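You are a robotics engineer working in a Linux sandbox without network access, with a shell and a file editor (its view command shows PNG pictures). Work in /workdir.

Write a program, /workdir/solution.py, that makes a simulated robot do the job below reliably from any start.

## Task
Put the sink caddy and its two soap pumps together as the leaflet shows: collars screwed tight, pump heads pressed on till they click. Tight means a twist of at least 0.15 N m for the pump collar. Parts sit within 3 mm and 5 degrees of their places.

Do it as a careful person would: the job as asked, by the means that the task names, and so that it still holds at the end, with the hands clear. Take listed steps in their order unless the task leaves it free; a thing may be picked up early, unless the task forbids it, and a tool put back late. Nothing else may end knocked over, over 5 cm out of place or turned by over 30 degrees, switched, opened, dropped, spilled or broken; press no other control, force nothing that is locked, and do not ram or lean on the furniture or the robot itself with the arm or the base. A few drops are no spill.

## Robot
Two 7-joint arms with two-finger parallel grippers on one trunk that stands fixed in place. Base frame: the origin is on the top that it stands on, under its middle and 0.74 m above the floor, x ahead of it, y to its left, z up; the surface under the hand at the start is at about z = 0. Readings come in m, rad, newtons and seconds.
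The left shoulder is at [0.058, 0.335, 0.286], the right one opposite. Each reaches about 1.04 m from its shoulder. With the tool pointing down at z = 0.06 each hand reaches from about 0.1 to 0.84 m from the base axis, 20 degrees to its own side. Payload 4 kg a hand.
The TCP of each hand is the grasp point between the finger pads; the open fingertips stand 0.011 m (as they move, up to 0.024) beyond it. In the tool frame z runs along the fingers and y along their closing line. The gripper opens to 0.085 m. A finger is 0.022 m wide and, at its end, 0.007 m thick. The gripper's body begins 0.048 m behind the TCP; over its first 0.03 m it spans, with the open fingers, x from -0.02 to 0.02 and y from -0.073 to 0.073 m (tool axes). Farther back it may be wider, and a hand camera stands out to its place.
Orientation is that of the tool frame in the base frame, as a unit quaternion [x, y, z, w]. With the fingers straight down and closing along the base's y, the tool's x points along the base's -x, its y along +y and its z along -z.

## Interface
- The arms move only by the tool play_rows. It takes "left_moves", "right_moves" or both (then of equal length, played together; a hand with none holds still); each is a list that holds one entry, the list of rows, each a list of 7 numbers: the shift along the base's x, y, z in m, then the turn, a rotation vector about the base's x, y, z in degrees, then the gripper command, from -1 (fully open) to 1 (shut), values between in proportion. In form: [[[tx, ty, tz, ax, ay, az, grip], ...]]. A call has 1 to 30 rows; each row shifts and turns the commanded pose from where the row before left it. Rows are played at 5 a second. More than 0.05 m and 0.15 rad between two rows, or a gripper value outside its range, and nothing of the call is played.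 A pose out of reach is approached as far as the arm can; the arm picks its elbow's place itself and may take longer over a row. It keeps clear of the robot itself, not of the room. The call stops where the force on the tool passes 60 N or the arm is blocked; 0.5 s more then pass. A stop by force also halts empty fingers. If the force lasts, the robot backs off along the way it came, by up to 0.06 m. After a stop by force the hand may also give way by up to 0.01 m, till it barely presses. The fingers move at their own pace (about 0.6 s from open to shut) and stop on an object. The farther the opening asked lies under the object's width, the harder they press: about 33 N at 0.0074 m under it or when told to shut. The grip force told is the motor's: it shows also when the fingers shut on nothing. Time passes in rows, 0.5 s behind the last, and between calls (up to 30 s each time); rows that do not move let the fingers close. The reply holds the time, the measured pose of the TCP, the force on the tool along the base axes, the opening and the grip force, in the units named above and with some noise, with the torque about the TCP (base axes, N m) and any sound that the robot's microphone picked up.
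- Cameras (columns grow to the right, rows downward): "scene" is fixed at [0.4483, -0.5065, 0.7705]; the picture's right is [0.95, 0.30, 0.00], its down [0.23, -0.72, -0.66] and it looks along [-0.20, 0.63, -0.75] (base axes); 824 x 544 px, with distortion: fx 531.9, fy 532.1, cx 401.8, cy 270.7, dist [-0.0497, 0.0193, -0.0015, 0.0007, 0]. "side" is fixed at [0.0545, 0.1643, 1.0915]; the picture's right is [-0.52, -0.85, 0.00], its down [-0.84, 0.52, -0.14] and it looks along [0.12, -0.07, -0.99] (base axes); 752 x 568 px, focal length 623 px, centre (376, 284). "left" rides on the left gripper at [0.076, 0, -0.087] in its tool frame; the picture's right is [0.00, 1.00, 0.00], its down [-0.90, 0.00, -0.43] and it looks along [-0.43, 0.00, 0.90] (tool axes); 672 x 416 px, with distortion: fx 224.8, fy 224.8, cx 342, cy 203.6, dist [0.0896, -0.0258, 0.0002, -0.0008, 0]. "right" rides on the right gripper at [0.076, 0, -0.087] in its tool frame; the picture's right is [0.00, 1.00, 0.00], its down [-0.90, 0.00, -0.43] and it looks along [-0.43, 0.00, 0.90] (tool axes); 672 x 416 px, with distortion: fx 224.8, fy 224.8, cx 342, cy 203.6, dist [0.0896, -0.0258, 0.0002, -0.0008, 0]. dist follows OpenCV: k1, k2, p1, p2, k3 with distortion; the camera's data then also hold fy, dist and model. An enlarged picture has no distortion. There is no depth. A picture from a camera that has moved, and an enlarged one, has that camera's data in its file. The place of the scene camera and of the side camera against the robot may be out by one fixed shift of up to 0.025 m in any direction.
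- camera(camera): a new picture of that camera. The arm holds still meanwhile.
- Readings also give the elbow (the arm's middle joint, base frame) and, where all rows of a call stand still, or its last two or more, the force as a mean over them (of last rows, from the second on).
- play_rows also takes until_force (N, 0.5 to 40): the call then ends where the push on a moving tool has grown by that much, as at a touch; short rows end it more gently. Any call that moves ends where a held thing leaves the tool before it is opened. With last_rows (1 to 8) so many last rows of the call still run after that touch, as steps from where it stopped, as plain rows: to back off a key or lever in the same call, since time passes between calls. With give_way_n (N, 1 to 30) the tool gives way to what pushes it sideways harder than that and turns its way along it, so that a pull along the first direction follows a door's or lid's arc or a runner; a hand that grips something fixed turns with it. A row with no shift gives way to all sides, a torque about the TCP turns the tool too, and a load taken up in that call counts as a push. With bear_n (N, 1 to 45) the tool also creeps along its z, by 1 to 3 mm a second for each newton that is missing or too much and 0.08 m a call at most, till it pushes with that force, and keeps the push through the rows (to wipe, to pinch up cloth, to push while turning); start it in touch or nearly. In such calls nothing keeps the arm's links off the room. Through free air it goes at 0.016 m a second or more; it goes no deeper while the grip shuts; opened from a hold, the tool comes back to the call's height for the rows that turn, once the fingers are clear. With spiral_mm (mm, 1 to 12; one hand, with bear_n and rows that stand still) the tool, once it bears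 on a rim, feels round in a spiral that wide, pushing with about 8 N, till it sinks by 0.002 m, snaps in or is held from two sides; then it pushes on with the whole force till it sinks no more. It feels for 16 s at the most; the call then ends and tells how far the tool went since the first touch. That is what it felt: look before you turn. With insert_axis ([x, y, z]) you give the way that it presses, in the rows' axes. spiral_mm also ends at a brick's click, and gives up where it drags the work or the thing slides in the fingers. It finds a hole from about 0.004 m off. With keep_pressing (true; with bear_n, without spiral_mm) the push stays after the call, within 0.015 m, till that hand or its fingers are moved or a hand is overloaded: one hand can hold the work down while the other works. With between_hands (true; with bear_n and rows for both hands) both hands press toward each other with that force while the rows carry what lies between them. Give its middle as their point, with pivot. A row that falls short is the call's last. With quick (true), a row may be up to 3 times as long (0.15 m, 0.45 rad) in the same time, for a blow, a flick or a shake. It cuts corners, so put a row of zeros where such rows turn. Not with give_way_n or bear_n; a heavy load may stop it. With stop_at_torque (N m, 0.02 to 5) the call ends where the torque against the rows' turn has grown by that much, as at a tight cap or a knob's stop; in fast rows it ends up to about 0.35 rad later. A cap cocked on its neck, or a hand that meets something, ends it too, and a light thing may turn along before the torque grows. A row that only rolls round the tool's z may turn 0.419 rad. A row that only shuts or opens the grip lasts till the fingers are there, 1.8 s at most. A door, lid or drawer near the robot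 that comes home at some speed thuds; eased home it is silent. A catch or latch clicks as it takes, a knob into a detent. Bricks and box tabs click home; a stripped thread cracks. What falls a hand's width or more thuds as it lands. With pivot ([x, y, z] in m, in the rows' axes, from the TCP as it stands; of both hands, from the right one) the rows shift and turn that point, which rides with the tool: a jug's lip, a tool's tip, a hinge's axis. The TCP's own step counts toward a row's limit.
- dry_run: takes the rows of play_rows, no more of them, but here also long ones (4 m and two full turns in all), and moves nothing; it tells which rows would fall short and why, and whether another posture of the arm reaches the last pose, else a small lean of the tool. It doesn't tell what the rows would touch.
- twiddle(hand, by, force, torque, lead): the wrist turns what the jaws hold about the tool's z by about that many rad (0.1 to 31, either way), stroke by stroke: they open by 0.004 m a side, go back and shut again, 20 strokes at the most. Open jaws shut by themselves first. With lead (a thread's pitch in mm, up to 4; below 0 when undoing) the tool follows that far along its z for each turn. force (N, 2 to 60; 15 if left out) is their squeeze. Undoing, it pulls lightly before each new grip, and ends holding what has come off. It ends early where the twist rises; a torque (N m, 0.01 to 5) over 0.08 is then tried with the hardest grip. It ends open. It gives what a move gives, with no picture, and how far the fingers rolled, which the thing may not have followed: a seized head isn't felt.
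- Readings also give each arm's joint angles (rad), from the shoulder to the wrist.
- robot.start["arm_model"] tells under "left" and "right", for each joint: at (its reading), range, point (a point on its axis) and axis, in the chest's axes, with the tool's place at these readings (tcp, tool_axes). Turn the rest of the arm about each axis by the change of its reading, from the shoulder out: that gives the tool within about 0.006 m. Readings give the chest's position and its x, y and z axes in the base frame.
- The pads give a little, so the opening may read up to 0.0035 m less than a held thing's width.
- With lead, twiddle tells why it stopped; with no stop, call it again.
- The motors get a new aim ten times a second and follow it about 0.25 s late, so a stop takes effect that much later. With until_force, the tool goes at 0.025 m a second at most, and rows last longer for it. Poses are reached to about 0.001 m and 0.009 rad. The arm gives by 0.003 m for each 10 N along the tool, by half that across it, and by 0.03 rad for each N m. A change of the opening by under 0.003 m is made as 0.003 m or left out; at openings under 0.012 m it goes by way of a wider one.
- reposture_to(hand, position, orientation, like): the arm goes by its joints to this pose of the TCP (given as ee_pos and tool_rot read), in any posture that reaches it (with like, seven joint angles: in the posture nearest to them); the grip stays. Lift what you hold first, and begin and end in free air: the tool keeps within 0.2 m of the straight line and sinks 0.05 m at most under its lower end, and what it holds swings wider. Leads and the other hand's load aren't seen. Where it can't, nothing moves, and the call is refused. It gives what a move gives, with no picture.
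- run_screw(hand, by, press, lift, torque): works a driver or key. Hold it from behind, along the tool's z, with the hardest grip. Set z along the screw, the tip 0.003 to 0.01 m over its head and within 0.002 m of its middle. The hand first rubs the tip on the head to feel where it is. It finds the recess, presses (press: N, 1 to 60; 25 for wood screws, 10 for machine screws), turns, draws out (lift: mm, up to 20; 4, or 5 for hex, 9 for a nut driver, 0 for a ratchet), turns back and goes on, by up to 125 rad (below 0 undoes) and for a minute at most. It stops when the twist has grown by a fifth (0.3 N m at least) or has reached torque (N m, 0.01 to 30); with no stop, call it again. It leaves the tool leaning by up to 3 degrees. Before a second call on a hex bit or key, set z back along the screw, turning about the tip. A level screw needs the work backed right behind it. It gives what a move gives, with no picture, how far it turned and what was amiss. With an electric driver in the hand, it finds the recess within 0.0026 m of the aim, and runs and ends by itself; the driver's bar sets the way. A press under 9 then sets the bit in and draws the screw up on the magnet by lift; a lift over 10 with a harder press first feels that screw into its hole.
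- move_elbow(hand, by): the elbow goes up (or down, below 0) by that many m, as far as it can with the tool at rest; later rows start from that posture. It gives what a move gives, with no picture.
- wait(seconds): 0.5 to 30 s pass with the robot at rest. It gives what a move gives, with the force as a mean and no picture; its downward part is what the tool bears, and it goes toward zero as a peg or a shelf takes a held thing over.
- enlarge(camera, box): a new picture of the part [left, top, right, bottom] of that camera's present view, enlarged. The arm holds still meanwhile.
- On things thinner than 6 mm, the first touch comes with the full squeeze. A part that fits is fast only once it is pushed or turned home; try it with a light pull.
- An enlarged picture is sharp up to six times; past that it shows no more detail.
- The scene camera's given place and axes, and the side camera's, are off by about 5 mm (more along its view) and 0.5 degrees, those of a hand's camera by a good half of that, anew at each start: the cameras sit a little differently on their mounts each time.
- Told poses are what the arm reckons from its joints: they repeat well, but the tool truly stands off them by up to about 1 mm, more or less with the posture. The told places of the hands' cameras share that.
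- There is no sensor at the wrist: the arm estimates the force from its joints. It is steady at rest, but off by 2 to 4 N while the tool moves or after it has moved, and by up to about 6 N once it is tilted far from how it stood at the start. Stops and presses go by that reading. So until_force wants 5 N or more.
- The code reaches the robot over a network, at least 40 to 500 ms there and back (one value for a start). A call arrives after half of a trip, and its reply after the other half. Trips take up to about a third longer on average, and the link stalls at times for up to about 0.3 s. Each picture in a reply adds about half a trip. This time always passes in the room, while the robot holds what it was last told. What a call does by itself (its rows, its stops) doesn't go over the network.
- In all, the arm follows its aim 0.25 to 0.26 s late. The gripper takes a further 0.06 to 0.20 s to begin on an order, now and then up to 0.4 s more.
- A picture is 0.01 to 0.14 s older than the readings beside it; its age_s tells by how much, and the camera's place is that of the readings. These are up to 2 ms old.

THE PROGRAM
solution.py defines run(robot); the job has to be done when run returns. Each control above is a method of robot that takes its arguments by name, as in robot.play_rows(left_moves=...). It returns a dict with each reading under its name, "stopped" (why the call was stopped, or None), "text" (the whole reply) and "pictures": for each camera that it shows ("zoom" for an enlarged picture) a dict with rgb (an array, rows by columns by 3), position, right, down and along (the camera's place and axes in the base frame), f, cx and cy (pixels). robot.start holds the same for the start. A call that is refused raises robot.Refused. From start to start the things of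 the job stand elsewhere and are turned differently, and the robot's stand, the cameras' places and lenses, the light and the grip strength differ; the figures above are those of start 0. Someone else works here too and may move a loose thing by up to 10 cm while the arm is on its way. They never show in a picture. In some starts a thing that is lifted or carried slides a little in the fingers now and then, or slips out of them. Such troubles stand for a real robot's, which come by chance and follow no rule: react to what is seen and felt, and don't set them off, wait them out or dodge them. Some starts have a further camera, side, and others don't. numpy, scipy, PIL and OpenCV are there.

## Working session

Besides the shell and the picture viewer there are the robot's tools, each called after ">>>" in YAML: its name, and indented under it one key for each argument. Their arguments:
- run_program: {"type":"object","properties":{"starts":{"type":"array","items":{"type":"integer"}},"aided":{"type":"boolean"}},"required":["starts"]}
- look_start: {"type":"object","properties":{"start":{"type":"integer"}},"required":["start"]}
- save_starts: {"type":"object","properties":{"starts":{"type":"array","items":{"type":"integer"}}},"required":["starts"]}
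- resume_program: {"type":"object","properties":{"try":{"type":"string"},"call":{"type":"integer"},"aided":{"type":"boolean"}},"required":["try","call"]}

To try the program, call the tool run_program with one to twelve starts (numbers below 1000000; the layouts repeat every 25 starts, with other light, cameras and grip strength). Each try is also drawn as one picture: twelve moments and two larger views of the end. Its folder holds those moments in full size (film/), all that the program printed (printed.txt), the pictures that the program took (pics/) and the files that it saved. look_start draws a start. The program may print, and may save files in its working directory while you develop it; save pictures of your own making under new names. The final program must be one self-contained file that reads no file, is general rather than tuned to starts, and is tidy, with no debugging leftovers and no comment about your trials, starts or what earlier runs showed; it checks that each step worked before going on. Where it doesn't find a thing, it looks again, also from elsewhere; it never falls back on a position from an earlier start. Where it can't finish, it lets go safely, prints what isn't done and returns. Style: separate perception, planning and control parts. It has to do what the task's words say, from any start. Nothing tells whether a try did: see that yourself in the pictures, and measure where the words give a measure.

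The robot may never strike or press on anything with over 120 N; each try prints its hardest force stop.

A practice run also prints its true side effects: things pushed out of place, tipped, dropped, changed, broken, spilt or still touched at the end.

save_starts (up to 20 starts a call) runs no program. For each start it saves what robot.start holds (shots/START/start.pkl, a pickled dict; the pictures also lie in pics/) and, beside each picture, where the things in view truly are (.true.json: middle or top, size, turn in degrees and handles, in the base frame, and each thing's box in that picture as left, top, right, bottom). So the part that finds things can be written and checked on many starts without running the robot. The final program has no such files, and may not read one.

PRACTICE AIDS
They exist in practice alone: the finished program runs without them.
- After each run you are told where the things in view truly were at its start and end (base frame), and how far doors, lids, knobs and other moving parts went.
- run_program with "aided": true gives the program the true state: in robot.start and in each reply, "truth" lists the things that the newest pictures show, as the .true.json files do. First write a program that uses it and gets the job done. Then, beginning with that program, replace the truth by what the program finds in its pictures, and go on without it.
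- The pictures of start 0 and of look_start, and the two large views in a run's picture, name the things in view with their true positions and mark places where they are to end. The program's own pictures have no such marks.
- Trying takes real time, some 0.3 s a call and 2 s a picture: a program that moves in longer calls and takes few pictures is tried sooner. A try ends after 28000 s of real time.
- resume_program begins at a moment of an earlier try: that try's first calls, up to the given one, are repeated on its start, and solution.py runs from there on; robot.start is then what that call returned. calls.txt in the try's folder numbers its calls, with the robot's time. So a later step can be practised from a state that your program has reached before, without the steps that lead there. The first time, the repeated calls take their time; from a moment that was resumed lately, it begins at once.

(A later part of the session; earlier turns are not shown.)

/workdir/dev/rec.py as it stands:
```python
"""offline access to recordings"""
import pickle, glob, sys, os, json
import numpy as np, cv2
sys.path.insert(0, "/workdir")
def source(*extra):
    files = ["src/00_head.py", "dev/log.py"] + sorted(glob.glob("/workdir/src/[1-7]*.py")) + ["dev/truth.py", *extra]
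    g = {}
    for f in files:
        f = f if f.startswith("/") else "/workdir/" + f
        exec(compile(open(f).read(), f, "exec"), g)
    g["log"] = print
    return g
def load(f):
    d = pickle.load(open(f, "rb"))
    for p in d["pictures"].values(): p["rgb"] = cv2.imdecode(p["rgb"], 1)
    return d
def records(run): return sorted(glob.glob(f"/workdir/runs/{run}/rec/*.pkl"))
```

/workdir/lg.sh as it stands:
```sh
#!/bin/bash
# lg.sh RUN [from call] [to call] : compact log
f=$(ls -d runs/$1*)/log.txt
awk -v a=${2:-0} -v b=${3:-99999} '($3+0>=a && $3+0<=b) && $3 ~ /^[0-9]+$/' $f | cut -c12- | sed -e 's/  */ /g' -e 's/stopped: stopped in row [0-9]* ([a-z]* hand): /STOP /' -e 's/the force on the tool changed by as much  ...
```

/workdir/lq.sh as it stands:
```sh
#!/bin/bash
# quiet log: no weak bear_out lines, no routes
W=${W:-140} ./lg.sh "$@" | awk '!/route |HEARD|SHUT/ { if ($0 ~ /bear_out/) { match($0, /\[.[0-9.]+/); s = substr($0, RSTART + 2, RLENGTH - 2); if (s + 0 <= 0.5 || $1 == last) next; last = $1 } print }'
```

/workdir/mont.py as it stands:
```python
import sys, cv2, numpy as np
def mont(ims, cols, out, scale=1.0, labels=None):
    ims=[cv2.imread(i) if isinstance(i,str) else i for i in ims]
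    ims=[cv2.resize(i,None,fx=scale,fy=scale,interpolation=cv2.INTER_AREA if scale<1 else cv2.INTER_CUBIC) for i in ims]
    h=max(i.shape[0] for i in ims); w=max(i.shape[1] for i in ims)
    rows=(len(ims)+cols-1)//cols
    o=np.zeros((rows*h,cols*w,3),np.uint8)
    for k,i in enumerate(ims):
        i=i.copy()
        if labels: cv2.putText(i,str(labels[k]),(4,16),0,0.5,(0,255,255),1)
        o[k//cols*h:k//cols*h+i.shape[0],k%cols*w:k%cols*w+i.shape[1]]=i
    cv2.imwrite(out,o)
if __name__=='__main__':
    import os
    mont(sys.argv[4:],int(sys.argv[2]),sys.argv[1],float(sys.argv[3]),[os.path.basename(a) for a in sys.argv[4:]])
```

```bash
cd /workdir && cat dev/tr.py dev/v.py; sed -n 1,200p dev/trace.py
```

```text
"""access to the traces of online runs"""
from rec import *
from mont import mont
G = source(); globals().update({k: v for k, v in G.items() if not k.startswith("__")})
np.set_printoptions(precision=2, suppress=True, linewidth=200)
SHAPES = {s.name: s for s in NAMES.values()}; SHAPES.update({"stand": STAND, "full stand": Group([(STAND, Pose()), *STAND_SEATS], repeats=1)})
def rundir(run): return glob.glob(f"/workdir/runs/{run}*")[0]
def pic(run, n):
    d = pickle.load(open(f"{rundir(run)}/rec/p{n:03d}.pkl", "rb")); p = Picture.__new__(Picture)
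    p.rgb = cv2.imdecode(d["rgb"], 1); p.size = np.array(p.rgb.shape[1::-1]); p.hidden = cv2.imdecode(d["hidden"], 0) > 0
    p.camera = Pose(*d["camera"]); p.focal, p.centre, p.distortion, p.truth, p.call, p.n = d["focal"], d["centre"], d["distortion"], d["truth"], d["call"], n
    return p
def mrec(run, n):
    d = pickle.load(open(f"{rundir(run)}/rec/m{n:03d}.pkl", "rb"))
    b = Belief(Pose(*d["belief"][0]), Pose(*d["belief"][1]), [0] * 3, [0] * 3); b.spread = d["belief"][2]
    d.update(belief=b, shape=SHAPES[d["shape"]], pics=[pic(run, k) for k in d["pictures"]], pose=Pose(*d["pose"]), others=[Part(SHAPES[n], Pose(*p)) for n, p in d["others"]])
    return d
def nearest_truth(p, shape, at):
    ts = [t for t in p.truth if NAMES.get(t["name"]) is shape]
    return min(ts, key=lambda t: np.linalg.norm(t["centre"] - at)) if ts else None
def bgr(p): return (255 * (p.rgb[..., ::-1] / 255.) ** 0.8).astype(np.uint8)
def drawn(p, shape, pose, others=(), outline=Outline, im=None, col=None):
    im = bgr(p) if im is None else im; lines = outline(shape, pose, p, others)
    for q, c in zip(lines.in_picture(pose, p)[0], lines.crisp):
        cv2.circle(im, tuple(np.rint(q * 16).astype(int)), 18, col or ((0, 255, 0) if c else (255, 0, 255)), -1, cv2.LINE_AA, 4)
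    return im
def show(run, ms, out="/workdir/tmp/m1.png", cols=3, scale=0.75):
    ims, labels = [], []
    for n in ms:
        d = mrec(run, n); p = d["pics"][-1]
        ims.append(drawn(p, d["shape"], d["pose"], d["others"], PadOutline if d["by"] == "calibrate" else Outline)); labels.append("m%d %s %.2f" % (n, d["shape"].name, d["support"]))
    mont(ims, cols, out, scale, labels)
if __name__ == "__main__":
    if sys.argv[2] == "p": mont([bgr(pic(sys.argv[1], int(k))) for k in sys.argv[3:]], 3 if len(sys.argv) > 7 else 2, "/workdir/tmp/m1.png", 0.75 if len(sys.argv) > 7 else 1, sys.argv[3:])
    else: show(sys.argv[1], list(map(int, sys.argv[2:])), cols=3 if len(sys.argv) > 6 else 2, scale=0.75 if len(sys.argv) > 6 else 1)
def unpack(d):
    p = Picture.__new__(Picture); p.rgb = cv2.imdecode(d["rgb"], 1); p.size = np.array(p.rgb.shape[1::-1]); p.hidden = cv2.imdecode(d["hidden"], 0) > 0
    p.camera = Pose(*d["camera"]); p.focal, p.centre, p.distortion, p.name = d["focal"], d["centre"], d["distortion"], d["cam"]; return p
TABLES = {0: (0, .73, -.55), 1: (0, .685, -1.01), 2: (0, .735, -1.05), 3: (-44, .545, -.45), 4: (0, .733, -.45), 5: (-44, .538, -.34), 6: (0, .683, -1.1), 7: (0, .69, -.89), 8: (0, .735, -.84), 9: (0, .68, -.79), 10: (0, .738, -1.16), 11: (0, .683, -.39)}
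"""python3 v.py RUN:m12 RUN:p5 ... -> tmp/m1.png"""
from tr import *
ims, labels = [], []
for a in sys.argv[1:]:
    run, k = a.split(":"); run = run if "_" in run else sorted(glob.glob(f"/workdir/runs/*_start{run}"))[-1].split("/")[-1]
    n = int(k[1:])
    if k[0] == "m":
        d = mrec(run, n); p = d["pics"][-1]; ims.append(drawn(p, d["shape"], d["pose"], d["others"])); labels.append("%s %s %.2f p%d" % (a, d["shape"].name, d["support"], p.n))
    else: ims.append(bgr(pic(run, n))); labels.append(a)
mont(ims, 3 if len(ims) > 4 else 2, "/workdir/tmp/m1.png", 0.75 if len(ims) > 4 else 1, labels)

import json, os, pickle, re, traceback
def png(a): return cv2.imencode(".png", a, [cv2.IMWRITE_PNG_COMPRESSION, 1])[1]
def pp(P): return (P.p, P.R)
class Tracer:
    def __init__(s, robot):
        s._r = robot; s.start = robot.start; s.Refused = robot.Refused; s.truth = robot.start.get("truth", []); s.t = robot.start["t"]; s.calls = 0; s.n = 0; s.last = robot.start
        os.makedirs("rec", exist_ok=True)
    def __getattr__(s, name):
        f = getattr(s._r, name)
        def g(**k):
            t0 = s.t; before = s.last
            try: r = f(**k)
            except s.Refused as e: log("   REFUSED", name, str(e)[:200]); raise
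            s.calls += 1; s.t = r.get("t", s.t)
            if "truth" in r and r.get("pictures"): s.truth = r["truth"]
            if "left_ee_pos" in r:
                s.last = r
                for d in ("left", "right"):
                    w0, w1 = before[d + "_gripper_width"], r[d + "_gripper_width"]
                    if w1 < 0.004 < w0: log("   SHUT", d, name, w0, w1, np.array(before[d + "_ee_pos"]), np.array(r[d + "_ee_pos"]), r[d + "_ft_force"], r["text"].split("\n")[0][:150])
            heard = [l for l in r["text"].split("\n") if "heard" in l]
            if heard: log("   HEARD", heard)
            if name == "reposture_to":
                key = k["hand"] + "_joint angles"; dq = np.abs(np.subtract(r[key], before[key])).max(); extra = s.t - t0 - 1.25 - 2.8 * dq
                if np.abs(np.subtract(r[key], k["like"])).max() > 0.3: log("   reposture dq %.2f extra %.1f off-like %.2f" % (dq, extra, np.abs(np.subtract(r[key], k["like"])).max()))
            if name == "twiddle": log("   twiddle by %.2f rolled %s stopped %s" % (k["by"], r.get("fingers rolled"), r["stopped"]), np.array(r[k["hand"] + "_ee_pos"]))
            elif r.get("stopped"):
                side = "left" if "left_moves" in k else "right"
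                log("   stopped:", r["stopped"][:90], {a: b for a, b in k.items() if "moves" not in a}, np.array(r.get(side + "_ee_pos")), "F", r.get(side + "_ft_force"))
            return r
        return g
T = None
_log = log
def log(*a): _log("%4d %5.0f" % (T.calls, T.t) if T else "", *a)
def print(*a): log("PRINT", *a); _print(*a)
def true_of(shape, p):
    ts = [t for t in T.truth if NAMES.get(t["name"]) is shape]
    return min(ts, key=lambda t: np.linalg.norm(t["centre"] - p)) if ts else None
def versus(shape, pose):
    t = true_of(shape, pose.apply(shape.middle))
    if not t: return ""
    if t.get("tilt", 0) > 20: return "true tilt %s centre err %s" % (t["tilt"], 1000 * (pose.apply(shape.middle) - t["centre"]))
    P = truth_pose(t); e = 1000 * (pose.apply(shape.middle) - P.apply(shape.middle))
    return "err %.1f %.1f %.1f yaw %.1f tilt %.1f/%s" % (*e, math.degrees(wrap(pose.yaw - P.yaw, 2 * math.pi / shape.repeats)) if shape.repeats else 0, math.degrees(pose.lean), t.get("tilt"))
def wrapped(cls, name):
    def deco(f):
        old = getattr(cls, name); setattr(cls, name, lambda *a, **k: f(old, *a, **k))
    return deco
def keep(picture):
    if not hasattr(picture, "n"):
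        picture.n = T.n; T.n += 1
        pickle.dump(dict(rgb=cv2.imencode(".jpg", picture.rgb, [cv2.IMWRITE_JPEG_QUALITY, 98, cv2.IMWRITE_JPEG_SAMPLING_FACTOR, cv2.IMWRITE_JPEG_SAMPLING_FACTOR_444])[1], hidden=png(picture.hidden.astype(np.uint8)), camera=pp(picture.camera), focal=picture.focal, centre=picture.centre,
                         distortion=picture.distortion, truth=T.truth, call=T.calls), open("rec/p%03d.pkl" % picture.n, "wb"))
    return picture.n
_best_match, MN = best_match, [0]
def best_match(shape, belief, pictures, others=(), *a, **k):
    m = _best_match(shape, belief, pictures, others, *a, **k); MN[0] += 1
    name = lambda sh: "full stand" if isinstance(sh, Group) else sh.name
    pickle.dump(dict(shape=name(shape), belief=(pp(belief.pose), pp(belief.frame), belief.spread), pictures=[keep(p) for p in pictures], others=[(name(o.shape), pp(o.pose)) for o in others], args=a,
                     pose=pp(m.pose), support=m.support, by=traceback.extract_stack()[-2].name), open("rec/m%03d.pkl" % MN[0], "wb"))
    log("   m%03d %s %s sup %s change %s %s" % (MN[0], traceback.extract_stack()[-2].name, shape.name, ["%.2f" % m.supports.get(p, 0) for p in pictures], " ".join("%.1f" % x for x in np.r_[m.change[:3] * 1000, np.degrees(m.change[3:])]), versus(shape, m.pose) if "outline" not in k else ""))
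    return m
@wrapped(Eyes, "scan")
def _(old, self, arm):
    s = old(self, arm); log("scan p%03d" % keep(s.picture), arm.side, arm.pose.p); return s
@wrapped(Handling, "enter")
def _(old, self, dock):
    log("dock", "put" if dock.arm.held else "get", dock.shape.name, dock.arm.side, dock.pose.p, "tilt %.0f cost %.1f" % (math.degrees(math.acos(min(1, -dock.tool.R[2, 2]))) * np.sign(dock.tool.R[2, 0]), dock.cost)); return old(self, dock)
@wrapped(Arm, "follow")
def _(old, self, corners, goal):
    old(self, corners, goal); off = np.abs(self.joints - corners[-1]).max()
    if off > 0.4 or len(corners) > 2: log("   route", self.side, len(corners), "off %.2f" % off)
@wrapped(Handling, "grip")
def _(old, self, part):
    try: old(self, part)
    finally: log("   grip", part.shape.name, "%.4f" % self.dock.arm.opening)
@wrapped(Handling, "lower")
def _(old, self, *a, **k):
    h = old(self, *a, **k); log("   lower", a, k, "left %.1f" % (1000 * h)); return h
@wrapped(Job, "perform")
def _(old, self, step):
    import resource; log("STEP", step.name, "rss %d MB" % (resource.getrusage(0).ru_maxrss // 1024)); return old(self, step)
@wrapped(Handling, "confirm")
def _(old, self, step):
    part = step.part
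    try: old(self, step)
    finally: log("   confirm", step.name, 1000 * (part.middle - step.home.apply(part.shape.middle)), "yaw %.1f" % math.degrees(wrap(part.pose.yaw - step.home.yaw)))
@wrapped(Room, "carve")
def _(old, r, parts):
    old(r, parts); pickle.dump(dict(room={a: b for a, b in r.__dict__.items() if a not in ("views",)}, parts=[(p.shape.name, pp(p.pose)) for p in parts]), open("rec/room%d.pkl" % T.calls, "wb")); im = np.dstack([r.table * 60, r.bare * 90, np.clip(r.heights * 700 + 60 * (r.heights > 0), 0, 255)]).astype(np.uint8)
    for p in parts:
        for c in np.rint((p.corners - r.ORIGIN) / r.CELL).astype(int): im[c[0], c[1]] = 255
    cv2.imwrite("room.png", cv2.resize(im[::-1, ::-1], None, fx=2, fy=2, interpolation=cv2.INTER_NEAREST)); log("carved", len(r.views), r.wall)
@wrapped(Site, "cost")
def _(old, self, pose):
    c = old(self, pose); log("   site", pose.p, "%.0f" % math.degrees(pose.yaw), "%.1f" % c); return c
@wrapped(Job, "carry_out")
def _(old, self):
    try: old(self)
    except Trouble: raise
    except Exception: log(traceback.format_exc()); _print("CRASH, see log"); raise
@wrapped(Arm, "play")
def _(old, self, rows, **k):
    r = old(self, rows, **k)
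    if r == Arm.FELL_SHORT: log("   short", self.side, self.pose.p, self.joints, k)
    return r
_run = run
def run(robot):
    global T
    T = Tracer(robot)
    try: _run(T)
    except Exception: log(traceback.format_exc()); _print('CRASH, see log')
    log("END")
    if "truth" in robot.start:
        for cam in ("scene", "left", "right"): T.camera(camera=cam); pickle.dump(T.truth, open("rec/end_%s.pkl" % cam, "wb"))
_leaning_match = leaning_match
def leaning_match(picture, masked, shape, point, others):
    import time; t0 = time.process_time(); m = _leaning_match(picture, masked, shape, point, others)
    log("   leaning p%03d masked p%03d %s at %s: %s (%.0f s)" % (keep(picture), keep(masked), shape.name, point, m and "sup %.2f %s %s" % (m.support, m.pose.apply(shape.middle), versus(shape, m.pose)), time.process_time() - t0))
    return m
@wrapped(Inspector, "verdict")
def _(old, self, match, scan, picture, others, **k):
    pose = old(self, match, scan, picture, others, **k)
    if match.support > 0.45 and (not pose or pose is not match.pose): log("   verdict", match.shape.name, "sup %.2f tint %.2f" % (match.support, tinted_share(scan, match)), "upended" if pose else "REJECTED")
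    return pose
```

```bash
cd /workdir && for k in 100 102 103 104 105 106 107; do echo "== $k"; W=170 ./lq.sh 027_start$k | grep -E "DROP|TRUTH|PRINT|FAILED|STOP force|stopped" | cut -c1-150; done
```

```text
== 100
 186 245 DROP barrel [0.2327 0.0551 0.1694]
 189 248 TRUTH pump barrel [0.374 0.092 0.072] 0
 190 250 PRINT Setback: the barrel slipped out of the left hand.
 275 381 DROP plunger [ 0.1065 -0.1318 0.1351]
 278 384 TRUTH pump plunger [ 0.11 -0.124 0.041] 14
 279 385 PRINT Setback: the plunger slipped out of the left hand.
 297 408 PRINT Setback: the plunger is not where it was.
 309 430 PRINT Setback: the plunger is not where it was.
 386 533 PRINT Setback: no hand can get at the plunger for the green bottle.
 386 533 FAILED plunger for the green bottle
 440 624 twiddle by 2.97 rolled 2.967 stopped None [0.3748 0.0915 0.1344]
 445 641 twiddle by 2.97 rolled 2.967 stopped None [0.3756 0.0928 0.1354]
 450 657 twiddle by 2.97 rolled 2.967 stopped None [0.3752 0.0931 0.1353]
 455 673 twiddle by 2.97 rolled 2.967 stopped None [0.3751 0.0913 0.135 ]
 460 690 twiddle by 2.97 rolled 2.967 stopped None [0.3741 0.0929 0.1355]
 465 706 twiddle by 2.97 rolled 2.967 stopped None [0.3744 0.0925 0.1352]
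 470 728 twiddle by 2.97 rolled 1.222 stopped the twist at the wrist rose to the torque asked for [0.3737 0.0921 0.1358]
 584 917 PRINT All steps are done.
== 102
 118 162 DROP green bottle [ 0.2701 -0.4484 0.1347]
 121 164 TRUTH green soap bottle [ 0.157 -0.566 0.026] 90
 122 167 PRINT Setback: the green bottle slipped out of the right hand.
 206 293 DROP barrel [ 0.307 -0.6867 0.0713]
 209 296 TRUTH pump barrel [ 0.308 -0.696 0.072] 0
 210 297 PRINT Setback: the barrel slipped out of the right hand.
 265 377 DROP spring [ 0.2163 -0.9873 0.137 ]
 268 380 TRUTH pump spring [ 0.185 0.35 -0.734] 90
 269 382 PRINT Setback: the spring slipped out of the right hand.
 462 613 PRINT Setback: not found: spring.
 462 613 FAILED spring for the amber bottle
 506 684 DROP plunger [ 0.2249 -0.7299 0.1088]
 509 687 TRUTH pump plunger [ 0.243 -0.721 0.036] 60
 510 689 PRINT Setback: the plunger slipped out of the right hand.
 547 738 PRINT Setback: the barrel is not where it was.
 589 789 PRINT Setback: the barrel is not where it was.
 775 1043 PRINT Setback: not found: barrel.
 775 1043 FAILED plunger for the green bottle
 784 1070 PRINT Cannot go on: min() iterable argument is empty.
 786 1076 PRINT Not done: barrel for the green bottle, cup, brush
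== 103
 217 324 DROP barrel [ 0.0995 -0.2182 0.0817]
 220 327 TRUTH pump barrel [0.121 0.046 0.072] 0
 221 329 PRINT Setback: the barrel slipped out of the left hand.
 317 484 DROP spring [ 0.137 -0.1239 0.1359]
 320 487 TRUTH pump spring [ 0.145 -0.115 0.006] 90
 321 489 PRINT Setback: the spring slipped out of the left hand.
 478 730 twiddle by 2.27 rolled 2.269 stopped None [0.1207 0.0453 0.1352]
 483 744 twiddle by 2.27 rolled 2.269 stopped None [0.1206 0.0438 0.1355]
 488 759 twiddle by 2.27 rolled 2.269 stopped None [0.1213 0.0444 0.1353]
 493 774 twiddle by 2.27 rolled 2.269 stopped None [0.1212 0.0449 0.135 ]
 498 789 twiddle by 2.27 rolled 2.269 stopped None [0.1211 0.0443 0.1352]
 503 803 twiddle by 2.27 rolled 2.269 stopped None [0.1207 0.0441 0.1354]
 508 818 twiddle by 2.27 rolled 2.269 stopped None [0.1201 0.0445 0.1359]
 513 833 twiddle by 2.27 rolled 2.269 stopped None [0.1215 0.044 0.1353]
 518 854 twiddle by 2.27 rolled 0.733 stopped the twist at the wrist rose to the torque asked for [0.121 0.0462 0.136 ]
 538 881 DROP collar [0.0552 0.11 0.1106]
 541 884 TRUTH pump collar [0.048 0.064 0.017] 90
 542 886 PRINT Setback: the collar slipped out of the right hand.
 548 892 PRINT Setback: no hand can get at the collar for the green bottle.
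 548 892 FAILED collar for the green bottle
 599 993 DROP cup [0.1644 0.2581 0.0869]
 602 996 TRUTH brush cup [0.154 0.29 0.024] 0
 603 998 PRINT Setback: the cup slipped out of the right hand.
 716 1149 PRINT Setback: the cup is not where it was.
 744 1189 PRINT Setback: the cup is not where it was.
 797 1254 PRINT Setback: no hand can get at the cup.
 797 1254 FAILED cup
 802 1274 PRINT All steps are done.
== 104
 149 206 stopped: stopped (left hand): the held thing left the tool; the commanded pose is now the measured {'hand': 'left', 'position': [0.3311136207
 149 206 PRINT Setback: the green bottle slipped out of the left hand.
 198 282 DROP barrel [ 0.1985 -0.1008 0.0502]
 201 284 TRUTH pump barrel [ 0.194 -0.103 0.072] 0
 202 287 PRINT Setback: the barrel slipped out of the left hand.
 259 382 DROP barrel [0.2931 0.2183 0.1696]
 262 385 TRUTH pump barrel [0.331 0.212 0.072] 0
 263 387 PRINT Setback: the barrel slipped out of the left hand.
 294 436 DROP spring [0.2856 0.3561 0.139 ]
 297 438 TRUTH pump spring [0.325 0.282 0.014] 90
 298 441 PRINT Setback: the spring slipped out of the left hand.
 570 867 PRINT Setback: there is no spring under the plunger for the amber bottle.
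 762 1127 PRINT Setback: not found: spring.
 762 1127 FAILED plunger for the amber bottle
 762 1127 PRINT Cannot go on: min() iterable argument is empty.
 764 1143 PRINT Not done: spring for the amber bottle, plunger for the green bottle, collar for the green bottle, head for the green bottle, cup, brus
== 105
 161 245 DROP barrel [ 0.1205 -0.1277 0.0506]
 164 247 TRUTH pump barrel [ 0.127 -0.13 0.072] 0
 165 250 PRINT Setback: the barrel slipped out of the left hand.
 219 345 PRINT Setback: the barrel slipped out of the left hand.
 406 656 PRINT Setback: the fingers did not close on the collar.
 467 767 twiddle by 2.97 rolled 2.967 stopped None [0.2708 0.1046 0.1365]
 472 784 twiddle by 2.97 rolled 2.967 stopped None [0.2698 0.1042 0.1372]
 477 801 twiddle by 2.97 rolled 2.967 stopped None [0.2705 0.1049 0.137 ]
 482 818 twiddle by 2.97 rolled 2.967 stopped None [0.2702 0.104 0.137 ]
 487 835 twiddle by 2.97 rolled 2.967 stopped None [0.2695 0.1043 0.137 ]
 492 852 twiddle by 2.97 rolled 2.967 stopped None [0.2704 0.105 0.1358]
 497 874 twiddle by 2.97 rolled 1.222 stopped the twist at the wrist rose to the torque asked for [0.2701 0.1036 0.1372]
 512 907 PRINT Setback: the collar is not where it was.
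 569 998 twiddle by 2.97 rolled 2.967 stopped None [0.3619 0.2248 0.1336]
 574 1014 twiddle by 2.97 rolled 2.967 stopped None [0.3622 0.2254 0.1363]
 579 1031 twiddle by 2.97 rolled 2.967 stopped None [0.3619 0.2262 0.136 ]
 584 1048 twiddle by 2.97 rolled 2.967 stopped None [0.3621 0.2258 0.1356]
 589 1065 twiddle by 2.97 rolled 2.967 stopped None [0.3624 0.2264 0.1368]
 594 1082 twiddle by 2.97 rolled 2.967 stopped None [0.3624 0.2261 0.1362]
 599 1104 twiddle by 2.97 rolled 1.204 stopped the twist at the wrist rose to the torque asked for [0.3633 0.2258 0.136 ]
 634 1165 DROP head [0.2696 0.1036 0.1685]
 637 1168 TRUTH pump head [-0.259 0.007 0.012] 0
 638 1170 PRINT Setback: the head slipped out of the right hand.
 701 1286 PRINT Setback: the fingers did not close on the head.
 714 1326 PRINT Setback: the head is not where it was.
 828 1633 PRINT Setback: the fingers did not close on the head.
 842 1660 PRINT Setback: the fingers did not close on the head.
 849 1675 PRINT Setback: the head is not where it was.
 849 1675 FAILED head for the green bottle
 924 1799 DROP brush [0.4622 0.3112 0.2092]
 927 1802 TRUTH pot brush [ 0.197 1.112 -0.719] 91
 928 1805 PRINT Setback: the brush slipped out of the left hand.
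1098 2084 PRINT Setback: the fingers did not close on the brush.
1113 2110 PRINT Setback: the fingers did not close on the brush.
1120 2124 PRINT Setback: the brush is not where it was.
1300 2435 PRINT Setback: the fingers did not close on the brush.
1300 2435 FAILED brush
1305 2445 PRINT All steps are done.
== 106
 395 554 twiddle by 2.97 rolled 2.967 stopped None [ 0.4068 -0.5321 0.1341]
 400 571 twiddle by 2.97 rolled 2.967 stopped None [ 0.4082 -0.5322 0.1359]
 405 588 twiddle by 2.97 rolled 2.967 stopped None [ 0.4076 -0.5328 0.1351]
 410 604 twiddle by 2.97 rolled 2.967 stopped None [ 0.4068 -0.5312 0.1368]
 415 620 twiddle by 2.97 rolled 2.967 stopped None [ 0.4073 -0.5322 0.1357]
 420 637 twiddle by 2.97 rolled 2.967 stopped None [ 0.4074 -0.5328 0.1353]
 425 659 twiddle by 2.97 rolled 1.204 stopped the twist at the wrist rose to the torque asked for [ 0.4073 -0.5328 0.1369]
 445 687 DROP collar [ 0.0302 -0.4184 0.136 ]
 448 690 TRUTH pump collar [-1.356 -0.378 -0.723] 90
 449 692 PRINT Setback: the collar slipped out of the right hand.
 664 981 PRINT Setback: the collar is not where it was.
1149 1625 PRINT Setback: not found: collar.
1149 1625 FAILED collar for the green bottle
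1175 1677 DROP head [ 0.4054 -0.5342 0.1677]
1178 1679 TRUTH pump head [ 0.406 -0.445 0.012] 180
1179 1681 PRINT Setback: the head slipped out of the right hand.
1242 1777 PRINT Setback: the cup is not where it was.
1264 1832 DROP cup [ 0.2408 -0.357 0.0599]
1267 1834 TRUTH brush cup [ 0.252 -0.356 0.024] 0
1268 1836 PRINT Setback: the cup slipped out of the left hand.
1366 2006 PRINT All steps are done.
== 107
 392 482 DROP spring [ 0.1262 -0.6087 0.1825]
 395 484 TRUTH pump spring [ 0.214 -0.747 0.095] 0
 396 486 PRINT Setback: the spring slipped out of the right hand.
 410 507 stopped: stopped (right hand): the force on the tool passed its limit at 69 N (the readings are fro {'hand': 'right', 'position': [0.64304080
 410 507 PRINT Setback: the right arm was stopped on its way: stopped (right hand): the force on the tool passed its limit at 69 N (the readings are f
 411 512 PRINT Setback: the right arm was STOP the force on the tool passed its limit at 60 N (the readings are from after the stop); the commanded po
 412 513 PRINT Setback: the right arm was STOP the held thing left the tool; the commanded pose is now the measured one.
 455 571 DROP plunger [ 0.1651 -0.4837 0.1376]
 458 573 TRUTH pump plunger [ 0.375 -0.468 0.005] 93
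 459 575 PRINT Setback: the plunger slipped out of the right hand.
 513 644 DROP plunger [ 0.4018 -0.468 0.0687]
 516 647 TRUTH pump plunger [ 0.372 -0.468 0.005] 93
 517 648 PRINT Setback: the plunger slipped out of the right hand.
 596 760 DROP collar [ 0.3625 -0.4879 0.0864]
 599 762 TRUTH pump collar [ 0.366 -0.487 0.015] 0
 600 764 PRINT Setback: the collar slipped out of the right hand.
 618 786 PRINT Setback: the fingers did not close on the collar.
 625 795 PRINT Setback: the collar is not where it was.
 679 875 twiddle by 2.97 rolled 2.967 stopped None [ 0.2154 -0.7457 0.1356]
 684 890 twiddle by 2.97 rolled 2.967 stopped None [ 0.213 -0.7449 0.1367]
 689 906 twiddle by 2.97 rolled 2.967 stopped None [ 0.214 -0.7444 0.1375]
 694 922 twiddle by 2.97 rolled 2.967 stopped None [ 0.2136 -0.7443 0.1382]
 699 937 twiddle by 2.97 rolled 2.967 stopped None [ 0.213 -0.7454 0.1373]
 704 953 twiddle by 2.97 rolled 2.967 stopped None [ 0.2144 -0.7456 0.1375]
 709 976 twiddle by 2.97 rolled 1.588 stopped the twist at the wrist rose to the torque asked for [ 0.214 -0.7454 0.1367]
 767 1062 twiddle by 2.97 rolled 2.967 stopped None [ 0.1073 -0.637 0.1346]
 772 1078 twiddle by 2.97 rolled 2.967 stopped None [ 0.1062 -0.637 0.1353]
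 777 1093 twiddle by 2.97 rolled 2.967 stopped None [ 0.1058 -0.6369 0.1357]
 782 1109 twiddle by 2.97 rolled 2.967 stopped None [ 0.1061 -0.6372 0.1361]
 787 1125 twiddle by 2.97 rolled 2.967 stopped None [ 0.1065 -0.6371 0.1367]
 792 1140 twiddle by 2.97 rolled 2.967 stopped None [ 0.1058 -0.6371 0.1363]
 797 1162 twiddle by 2.97 rolled 1.222 stopped the twist at the wrist rose to the torque asked for [ 0.1073 -0.6374 0.1372]
 968 1409 PRINT All steps are done.
```

```bash
cd /workdir && W=150 ./lq.sh 027_start105 385 545 | grep -v twiddle | cut -c1-140
```

```text
 387 628 STOP touch {'until_force': 6.0} [0.3633 0.2252 0.1711] F [0.3, 0.3, 1.4]
 387 628 lower (0.023, -0.01) {'step': 0.003} left -0.7
 392 633 m137 measure plunger sup ['0.75'] change -0.5 -0.4 -0.1 0.1 -0.2 0.0 err -0.2 0.5 -0.7 yaw 0.0 tilt 0.2/0
 393 635 confirm plunger for the green bottle [ 0.4955 -0.7318 -0.7267] yaw -100.0
 393 635 STEP collar for the amber bottle rss 344 MB
 394 638 dock get collar left [ 0.0307 -0.1754 -0.0001] tilt 15 cost 0.6
 398 644 m138 measure collar sup ['0.66'] change 0.7 -0.4 0.8 0.0 0.0 0.0 err -0.1 -0.1 0.7 yaw 0.0 tilt 0.0/0
 401 648 m139 measure collar sup ['0.66', '0.70'] change 0.0 0.2 1.1 -0.1 0.1 0.0 err -0.1 -0.3 1.8 yaw 0.0 tilt 0.1/0
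 406 656 grip collar 0.0000
 406 656 PRINT Setback: the fingers did not close on the collar.
 409 661 STEP collar for the amber bottle rss 344 MB
 410 663 dock get collar right [ 0.1139 0.2267 -0.0002] tilt -15 cost 1.5
 420 693 m140 measure collar sup ['0.69'] change 0.1 -0.1 0.2 -0.0 -0.0 -0.0 err 0.7 0.8 -0.0 yaw 0.0 tilt 0.1/0
 423 696 m141 measure collar sup ['0.69', '0.78'] change -0.2 -0.4 1.0 0.0 0.1 -0.0 err 0.5 0.4 1.0 yaw 0.0 tilt 0.1/0
 428 706 grip collar 0.0328
 430 708 dock put collar right [0.2701 0.1038 0.1079] tilt -15 cost 1.4
 435 714 m142 measure amber bottle sup ['0.71'] change -0.5 0.1 0.9 0.0 -0.1 -0.1 err 0.2 0.6 1.3 yaw -0.4 tilt 0.0/0
 436 714 m143 measure plunger sup ['0.66'] change 0.8 -0.9 -0.2 -0.3 -1.8 0.0 err 0.8 0.9 -0.6 yaw 0.0 tilt 1.4/0
 439 718 m144 measure amber bottle sup ['0.71', '0.72'] change 0.0 0.2 0.9 0.1 0.1 0.0 err -0.0 0.5 2.2 yaw -0.3 tilt 0.1/0
 440 718 m145 measure plunger sup ['0.67', '0.72'] change 0.6 0.2 -0.5 0.1 -1.0 -0.0 err 0.2 0.6 -0.2 yaw 0.0 tilt 0.3/0
 441 718 m146 measure_held collar sup ['0.89'] change -0.4 0.0 0.2 0.1 -0.2 -0.1 err -0.2 -0.1 0.8 yaw 0.0 tilt 0.6/1
 441 718 m147 measure_held collar sup ['0.89'] change -0.8 -0.0 0.8 0.1 -0.5 -0.2 err 0.3 0.2 0.3 yaw 0.0 tilt 0.8/1
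 445 728 lower (0.059, 0.018) {'step': 0.003} left 18.6
 449 735 STOP touch {'until_force': 6.0} [0.2675 0.1031 0.1418] F [2.2, -0.9, 1.7]
 449 735 lower (0.012, -0.006) {'step': 0.002} left -0.2
 453 740 m148 measure collar sup ['0.78'] change 0.5 -1.1 -0.5 0.1 -0.1 0.0 err 0.1 0.1 0.4 yaw 0.0 tilt 0.1/0
 455 743 confirm collar for the amber bottle [0.0383 0.5288 9.2964] yaw -79.9
 456 744 dock get collar right [0.2711 0.1041 0.1084] tilt 0 cost 0.5
 459 747 m149 measure collar sup ['0.73'] change 0.3 -0.2 0.6 0.1 0.2 -0.0 err -0.2 0.2 1.0 yaw 0.0 tilt 0.3/0
 462 750 m150 measure collar sup ['0.68', '0.75'] change -0.0 0.0 0.4 0.0 0.1 -0.0 err -0.2 0.1 1.4 yaw 0.0 tilt 0.4/0
 501 878 m151 measure collar sup ['0.74'] change 0.7 -0.4 1.4 0.3 -0.1 -0.0 err 0.1 -0.5 1.5 yaw 0.0 tilt 0.4/0
 502 880 confirm collar for the amber bottle [-0.9799 0.939 1.4282] yaw -79.9
 502 880 STEP collar for the green bottle rss 344 MB
 503 882 dock get collar left [ 0.0299 -0.1753 0.0018] tilt -15 cost 2.3
 512 907 m152 measure collar sup ['0.06'] change 3.7 1.6 0.3 -0.0 0.0 0.0 err 35.7 31.3 2.1 yaw 0.0 tilt 0.1/0
 512 907 PRINT Setback: the collar is not where it was.
 515 910 scan p125 left [ 0.0322 -0.1723 0.1683]
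 516 910 m153 bear_out collar sup ['0.79'] change -0.4 -1.8 -0.3 0.0 -0.0 0.0 err 0.2 -0.9 -0.3 yaw 0.0 tilt 0.0/0
 516 910 carved 12 (array([ 0.6947, -0.7193, 0. ]), np.float64(0.5348153785768541))
 516 910 STEP collar for the green bottle rss 344 MB
 517 915 dock get collar left [-0.0078 -0.2109 -0.0003] tilt -15 cost 0.8
 520 918 m168 measure collar sup ['0.72'] change 0.4 -0.5 -0.2 -0.0 0.0 0.0 err -0.2 -0.4 -0.5 yaw 0.0 tilt 0.1/0
 523 921 m169 measure collar sup ['0.71', '0.79'] change -0.2 -0.0 0.5 -0.0 0.0 0.0 err -0.1 -0.3 -0.1 yaw 0.0 tilt 0.1/0
 528 930 grip collar 0.0332
 530 933 dock put collar left [0.3627 0.2245 0.1086] tilt -15 cost 1.4
 537 944 m170 measure green bottle sup ['0.54'] change -0.8 0.9 0.6 -0.0 0.2 -0.2 err -0.6 -0.7 1.2 yaw 0.3 tilt 0.3/0
 538 944 m171 measure plunger sup ['0.66'] change -0.3 -0.2 -0.1 0.3 -0.2 -0.0 err 0.1 -0.3 -0.3 yaw 0.0 tilt 0.3/0
 541 948 m172 measure green bottle sup ['0.63', '0.60'] change -0.2 -0.0 0.1 -0.0 0.1 0.3 err -0.5 -0.8 1.3 yaw 0.6 tilt 0.4/0
 542 948 m173 measure plunger sup ['0.65', '0.72'] change -0.0 0.2 -0.6 0.1 -0.1 0.0 err -0.0 -0.5 -0.7 yaw 0.0 tilt 0.3/0
 543 948 m174 measure_held collar sup ['0.87'] change 0.2 0.0 0.5 -0.1 -0.0 0.2 err -0.7 -1.2 -0.1 yaw 0.0 tilt 0.2/1
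 543 948 m175 measure_held collar sup ['0.87'] change -0.0 0.0 0.8 -0.1 -0.0 0.2 err -1.0 -1.3 -0.3 yaw 0.0 tilt 0.3/1
```

```bash
cd /workdir && W=150 ./lq.sh 027_start105 630 860 | grep -v twiddle | cut -c1-140
```

```text
 631 1161 m183 measure plunger sup ['0.54', '0.56'] change 0.1 -0.0 0.7 0.0 -0.0 -0.0 err 0.1 0.0 0.5 yaw 0.0 tilt 0.3/0
 632 1161 m184 measure_held head sup ['0.72'] change -0.3 -0.2 -0.5 0.1 -0.0 0.3 err 0.9 -0.7 -0.4 yaw -0.6 tilt 0.2/1
 632 1161 m185 measure_held head sup ['0.68'] change -0.1 -0.1 -0.9 0.1 -0.1 -0.5 err 0.8 -0.5 -0.1 yaw 0.3 tilt 0.2/1
 634 1165 DROP head [0.2696 0.1036 0.1685]
 637 1168 TRUTH pump head [-0.259 0.007 0.012] 0
 638 1170 PRINT Setback: the head slipped out of the right hand.
 644 1178 scan p143 right [0.27 0.1038 0.2495]
 646 1178 m187 bear_out head sup ['0.65'] change -0.6 3.3 -0.3 -2.0 0.1 -7.9 true tilt 83 centre err [-11.3101 -6.7428 3.1694]
 646 1178 carved 13 (array([ 0.6947, -0.7193, 0. ]), np.float64(0.5348153785768541))
 646 1178 STEP head for the amber bottle rss 344 MB
 647 1192 dock get head right [-0.2452 0.0093 -0.0002] tilt 15 cost 0.6
 653 1205 m248 measure head sup ['0.74'] change 0.0 -0.4 -0.3 -0.0 0.0 -1.3 err 0.3 -0.4 -0.5 yaw 0.2 tilt 0.0/0
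 656 1209 m249 measure head sup ['0.57', '0.77'] change -0.3 0.1 0.5 -0.0 0.0 0.3 err 0.1 -0.1 -0.0 yaw 0.5 tilt 0.1/0
 661 1218 grip head 0.0257
 663 1220 dock put head right [0.27 0.1041 0.1488] tilt 15 cost 1.1
 671 1238 m250 measure plunger sup ['0.58'] change -1.1 -0.2 -0.0 0.1 2.9 -0.0 err 2.2 -1.3 0.4 yaw 0.0 tilt 3.1/0
 674 1241 m251 measure plunger sup ['0.52', '0.35'] change -0.1 0.2 -0.3 0.5 0.3 -0.0 err 2.2 -1.6 0.2 yaw 0.0 tilt 3.4/0
 674 1241 m252 measure plunger sup ['0.42'] change 0.6 0.3 0.2 0.4 -1.2 -0.0 err 1.5 -1.3 0.7 yaw 0.0 tilt 2.0/0
 675 1241 m253 measure_held head sup ['0.73'] change -0.0 -0.1 -0.2 -0.1 0.2 0.4 err 0.5 -0.8 0.0 yaw 0.1 tilt 0.0/0
 675 1241 m254 measure_held head sup ['0.73'] change 0.0 -0.0 -0.3 -0.0 0.3 0.5 err 0.5 -0.8 0.1 yaw 0.0 tilt 0.1/0
 679 1249 STOP touch {'until_force': 6.0} [0.2741 0.1022 0.1854] F [-0.7, 3.0, 2.2]
 679 1249 lower (0.02, 0.0) {'step': 0.002} left 6.2
 680 1252 STOP touch {'until_force': 12} [0.2739 0.1022 0.185 ] F [0.7, 1.6, 3.9]
 681 1256 short right [0.2745 0.1032 0.179 ] [ 0.976 0.525 0.054 1.627 -0.347 1.014 1.759] {'until_force': 18}
 683 1260 short right [0.2741 0.1018 0.1911] [ 0.974 0.508 0.054 1.611 -0.339 1.047 1.735] {}
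 687 1263 m255 measure head sup ['0.85'] change 1.3 -0.3 -0.1 0.9 0.2 0.4 err 0.9 -0.0 -0.7 yaw 0.1 tilt 0.9/1
 688 1265 confirm head for the amber bottle [ 1.2518 -0.2701 -0.1062] yaw 0.4
 688 1265 STEP head for the green bottle rss 344 MB
 689 1268 dock get head right [0.2923 0.0327 0.0106] tilt 38 cost 3.2
 693 1273 m256 measure head sup ['0.61'] change -0.9 0.0 -0.6 3.1 0.2 0.1 true tilt 83 centre err [-11.6844 -5.9551 2.596 ]
 696 1277 m257 measure head sup ['0.67', '0.70'] change -0.1 -0.1 -0.4 5.7 0.0 0.5 true tilt 83 centre err [-11.8022 -5.9476 2.2181]
 701 1286 STOP the held thing left the tool; the commanded pose is now the {} [0.3171 0.0159 0.0259] F [0.7, 0.9, 4.2]
 701 1286 grip head 0.0000
 701 1286 PRINT Setback: the fingers did not close on the head.
 704 1290 STEP head for the green bottle rss 344 MB
 705 1299 dock get head left [0.2919 0.0335 0.0097] tilt -24 cost 3.3
 714 1326 m258 measure head sup ['0.05'] change -1.5 1.0 0.1 0.3 0.1 0.5 true tilt 83 centre err [-15.6199 -49.1723 2.358 ]
 714 1326 PRINT Setback: the head is not where it was.
 717 1330 scan p155 left [0.3141 0.0173 0.1631]
 720 1330 m261 bear_out head sup ['0.67'] change 4.3 -0.1 -0.6 1.6 0.2 9.6 true tilt 83 centre err [ -8.4876 -10.9131 2.789 ]
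 720 1330 carved 14 (array([ 0.6947, -0.7193, 0. ]), np.float64(0.5348153785768541))
 720 1330 STEP head for the green bottle rss 354 MB
 721 1347 dock get head left [0.2948 0.0697 0.0103] tilt 46 cost 2.8
 724 1355 m322 measure head sup ['0.64'] change 0.3 1.1 -0.5 1.5 0.1 0.1 true tilt 83 centre err [ -7.6158 -10.1845 2.2926]
 727 1359 m323 measure head sup ['0.63', '0.64'] change 0.0 -0.2 0.3 0.6 -0.4 -0.2 true tilt 83 centre err [ -7.7075 -10.3323 2.6209]
 736 1374 scan p161 left [0.3156 0.0464 0.1608]
 737 1374 m324 bear_out head sup ['0.58'] change 2.0 1.6 -0.3 1.4 0.3 4.3 true tilt 82 centre err [ -2.3091 -12.3445 3.138 ]
 737 1374 carved 15 (array([ 0.6947, -0.7193, 0. ]), np.float64(0.5348153785768541))
 738 1393 dock get head left [0.3131 0.086 0.0107] tilt 46 cost 2.7
 741 1407 m385 measure head sup ['0.72'] change -0.1 -0.0 -0.6 -4.0 -0.5 -1.5 true tilt 82 centre err [ -2.3758 -12.3791 2.4924]
 744 1411 m386 measure head sup ['0.59', '0.65'] change -0.3 -0.3 1.1 1.5 -0.4 0.3 true tilt 82 centre err [ -2.6963 -12.6501 3.5431]
 751 1423 scan p165 left [0.363 0.0917 0.1614]
 752 1423 m387 bear_out head sup ['0.66'] change 2.1 -0.5 -0.4 -3.2 1.7 1.1 true tilt 85 centre err [ -2.5299 -13.1815 2.0188]
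 752 1423 carved 16 (array([ 0.6947, -0.7193, 0. ]), np.float64(0.5348153785768541))
 753 1443 dock get head left [0.3458 0.1308 0.0108] tilt 17 cost 3.6
 756 1447 m448 measure head sup ['0.69'] change -0.0 -0.3 -0.4 -1.3 0.6 0.5 true tilt 85 centre err [ -2.6154 -13.4659 1.6084]
 759 1451 m449 measure head sup ['0.61', '0.78'] change 0.0 0.2 0.2 0.1 0.2 -1.3 true tilt 85 centre err [ -2.5408 -13.2899 1.8287]
 768 1467 scan p169 left [0.4128 0.1371 0.1652]
 769 1467 m450 bear_out head sup ['0.65'] change 0.8 -1.4 -0.4 -1.6 0.5 1.1 true tilt 82 centre err [ -1.1114 -13.5292 3.051 ]
 769 1467 carved 17 (array([ 0.6947, -0.7193, 0. ]), np.float64(0.5348153785768541))
 770 1485 dock get head right [0.3821 0.1663 0.0106] tilt -17 cost 1.6
 780 1511 m511 measure head sup ['0.74'] change 0.4 0.2 -0.7 3.5 -0.6 0.8 true tilt 82 centre err [ -0.6892 -13.2941 2.3625]
 783 1515 m512 measure head sup ['0.71', '0.71'] change 0.4 -0.4 1.6 0.2 -0.2 -0.2 true tilt 82 centre err [ -0.2654 -13.6919 3.9781]
 791 1529 scan p173 right [0.4262 0.1877 0.1644]
 792 1529 m513 bear_out head sup ['0.70'] change 2.6 -1.3 -0.6 1.9 0.5 3.9 true tilt 82 centre err [ -0.7259 -13.2407 2.8804]
 792 1529 carved 18 (array([ 0.6947, -0.7193, 0. ]), np.float64(0.5348153785768541))
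 793 1546 dock get head left [0.4135 0.2162 0.0101] tilt 32 cost 2.0
 802 1571 m574 measure head sup ['0.63'] change 0.3 0.3 -0.4 -5.6 -0.1 -1.0 true tilt 82 centre err [ -0.5087 -12.9741 2.2943]
 805 1575 m575 measure head sup ['0.51', '0.67'] change -0.4 -0.7 1.5 0.7 0.7 -0.4 true tilt 82 centre err [ -0.8738 -13.7273 3.7876]
 814 1589 scan p177 left [0.4381 0.2087 0.1661]
 815 1589 m576 bear_out head sup ['0.63'] change 0.0 0.8 -0.3 -4.1 -0.1 -3.2 true tilt 82 centre err [ 0.5647 -13.3022 3.1839]
 815 1589 carved 19 (array([ 0.6947, -0.7193, 0. ]), np.float64(0.5348153785768541))
 816 1609 dock get head left [0.4219 0.2381 0.0106] tilt -23 cost 3.3
 820 1620 m637 measure head sup ['0.75'] change -0.2 -1.3 -0.9 6.4 -0.7 0.1 true tilt 82 centre err [ 0.5854 -14.5782 2.25 ]
 823 1624 m638 measure head sup ['0.71', '0.75'] change 0.4 0.2 0.9 1.0 0.2 -0.4 true tilt 82 centre err [ 0.9641 -14.3051 3.133 ]
 828 1633 STOP the held thing left the tool; the commanded pose is now the {} [0.4517 0.2523 0.037 ] F [0.9, -1.0, 5.4]
 828 1633 grip head 0.0257
 828 1633 PRINT Setback: the fingers did not close on the head.
 830 1637 STEP head for the green bottle rss 377 MB
 831 1644 dock get head left [0.4223 0.2374 0.0105] tilt -22 cost 10.4
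 834 1647 m639 measure head sup ['0.39'] change -6.8 6.3 0.2 -0.6 0.1 4.2 true tilt 83 centre err [ 2.508 -16.7917 3.37 ]
 837 1650 m640 measure head sup ['0.71', '0.75'] change -0.9 3.0 -0.2 -0.5 0.3 -2.9 true tilt 83 centre err [ 1.0671 -14.0183 3.1445]
 842 1660 short left [0.4388 0.2594 0.0328] [ 0.169 0.826 0.042 1.67 -0.086 1.025 -0.232] {}
 842 1660 grip head 0.0325
 842 1660 PRINT Setback: the fingers did not close on the head.
 844 1664 short left [0.4295 0.264 0.1503] [ 0.147 0.613 0.04 1.62 -0.086 1.295 -0.23 ] {}
 845 1665 STEP head for the green bottle rss 377 MB
 846 1673 dock get head left [0.4134 0.2453 0.0106] tilt -22 cost 14.2
 849 1675 m641 measure head sup ['0.26'] change -6.8 4.3 0.6 1.7 -0.5 3.0 true tilt 83 centre err [ 4.7403 -18.7369 3.7052]
 849 1675 PRINT Setback: the head is not where it was.
 849 1675 FAILED head for the green bottle
 850 1677 STEP cup rss 377 MB
 851 1683 dock get cup left [ 0.6074 0.275 -0.0012] tilt -30 cost 2.8
 855 1693 m642 measure cup sup ['0.89'] change -0.1 0.6 0.6 0.0 -0.1 -0.0 err 0.4 -0.4 -0.6 yaw 0.0 tilt 0.0/0
 858 1696 m643 measure cup sup ['0.87', '0.76'] change 0.4 -0.1 0.7 0.0 -0.1 0.0 err -0.0 -0.3 0.1 yaw 0.0 tilt 0.0/0
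```

```bash
cd /workdir/dev && python3 v.py 105:m256 105:m257 105:m323 105:m637 105:m638 105:m640; cd ..; sed -n '/^HEAD/,/^CUP/p' src/20_shapes.py | head -60; grep -n "def " src/60_planning.py
```

```text
HEAD_FLANKS = ((0.23, 0.97, -0.13), (0.23, -0.97, -0.13))
HEAD = Shape("head", {"black": [*turned((0, 11), (11.5, 11), (15.6, 13), (22, 13), (23.7, 11.55)),
                                Block((0.008, -0.0039, 0.0154), (0.04, 0.0039, 0.0222), 0.0012)]},
             turned((0, 5.6), (1.5, 4.2), (11, 4.2)), repeats=1, width=0.026, holds=(0.004,),
             undersides=(FOOT, TOP, *HEAD_FLANKS, (0.47, 0, -0.883)))
CUP = Shape("cup", {"mirror": turned((0, 26), (47.6, 26))}, turned((2, 24.2), (47.6, 24.2)),
21:def pad_centre(width):
26:def grasp(shape, hold, pitch, side):
32:def pinch(point, beyond, width, axes):
37:def over_table(tool, width, height):
43:def overlap(shape, in_hand, width):
49:def endwise_grasps(shape):
55:def fallen_head_grasps():
58:    def by_skirt(side, pitch):
73:def grasps_of(shape):
90:    def __init__(self, shape, pose, depth=None):
100:    def __init__(self, arm, shape, pose, in_hand, width, depth, cost=0.0, family=None):
106:    def above(self, height):
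110:    def hover(self):
113:    def follow(self, part):
119:    def reseat(self, pose, in_hand):
127:def cheapest_first(docks):
134:    def __init__(self, world, arms):
142:    def imagining(self, parts):
151:    def body(arm, q, opening, load=None, tool=None):
165:    def other(self, arm):
168:    def gaps(self, arm, q, opening, load=None, ignore=(), other_arm=False):
182:    def strain(self, arm, poses, opening, load=None, ignore=(), other_arm=False):
200:    def refuse(self, arm, pose):
206:    def rate(self, docks, play, ignore):
212:        def passing(docks, share, weight):
229:    def carries_clear(self, dock, ignore):
234:    def picks(self, part):
238:    def picks_by(self, arm, part):
252:    def puts(self, arm, in_hand, width, berth, ignore=()):
261:    def best_pick(self, part, berth, picks=None):
272:    def free_spots(self, near, radius, ignore=()):
283:    def resting_places(self, part, near):
294:    def prospect(self, part, berth, picks):
300:    def detour(self, part, berth, picks):
314:    def clearing(self, part, anyway=False):
318:        def is_spared_by(*neighbours):
333:    def pushing_docks(self, arm, part, way):
354:    def shove(self, part):
376:    def stroke(self, arm, collar):
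391:    def glide(self, a, b):
395:    def way_points(self, arm, goal):
415:    def shortest_way(nodes, linked):
434:    def route(self, arm, goal):
439:        def margins(q):
447:        def free(q):
454:        def linked(i, j):
472:    def parking(self, arm):
```

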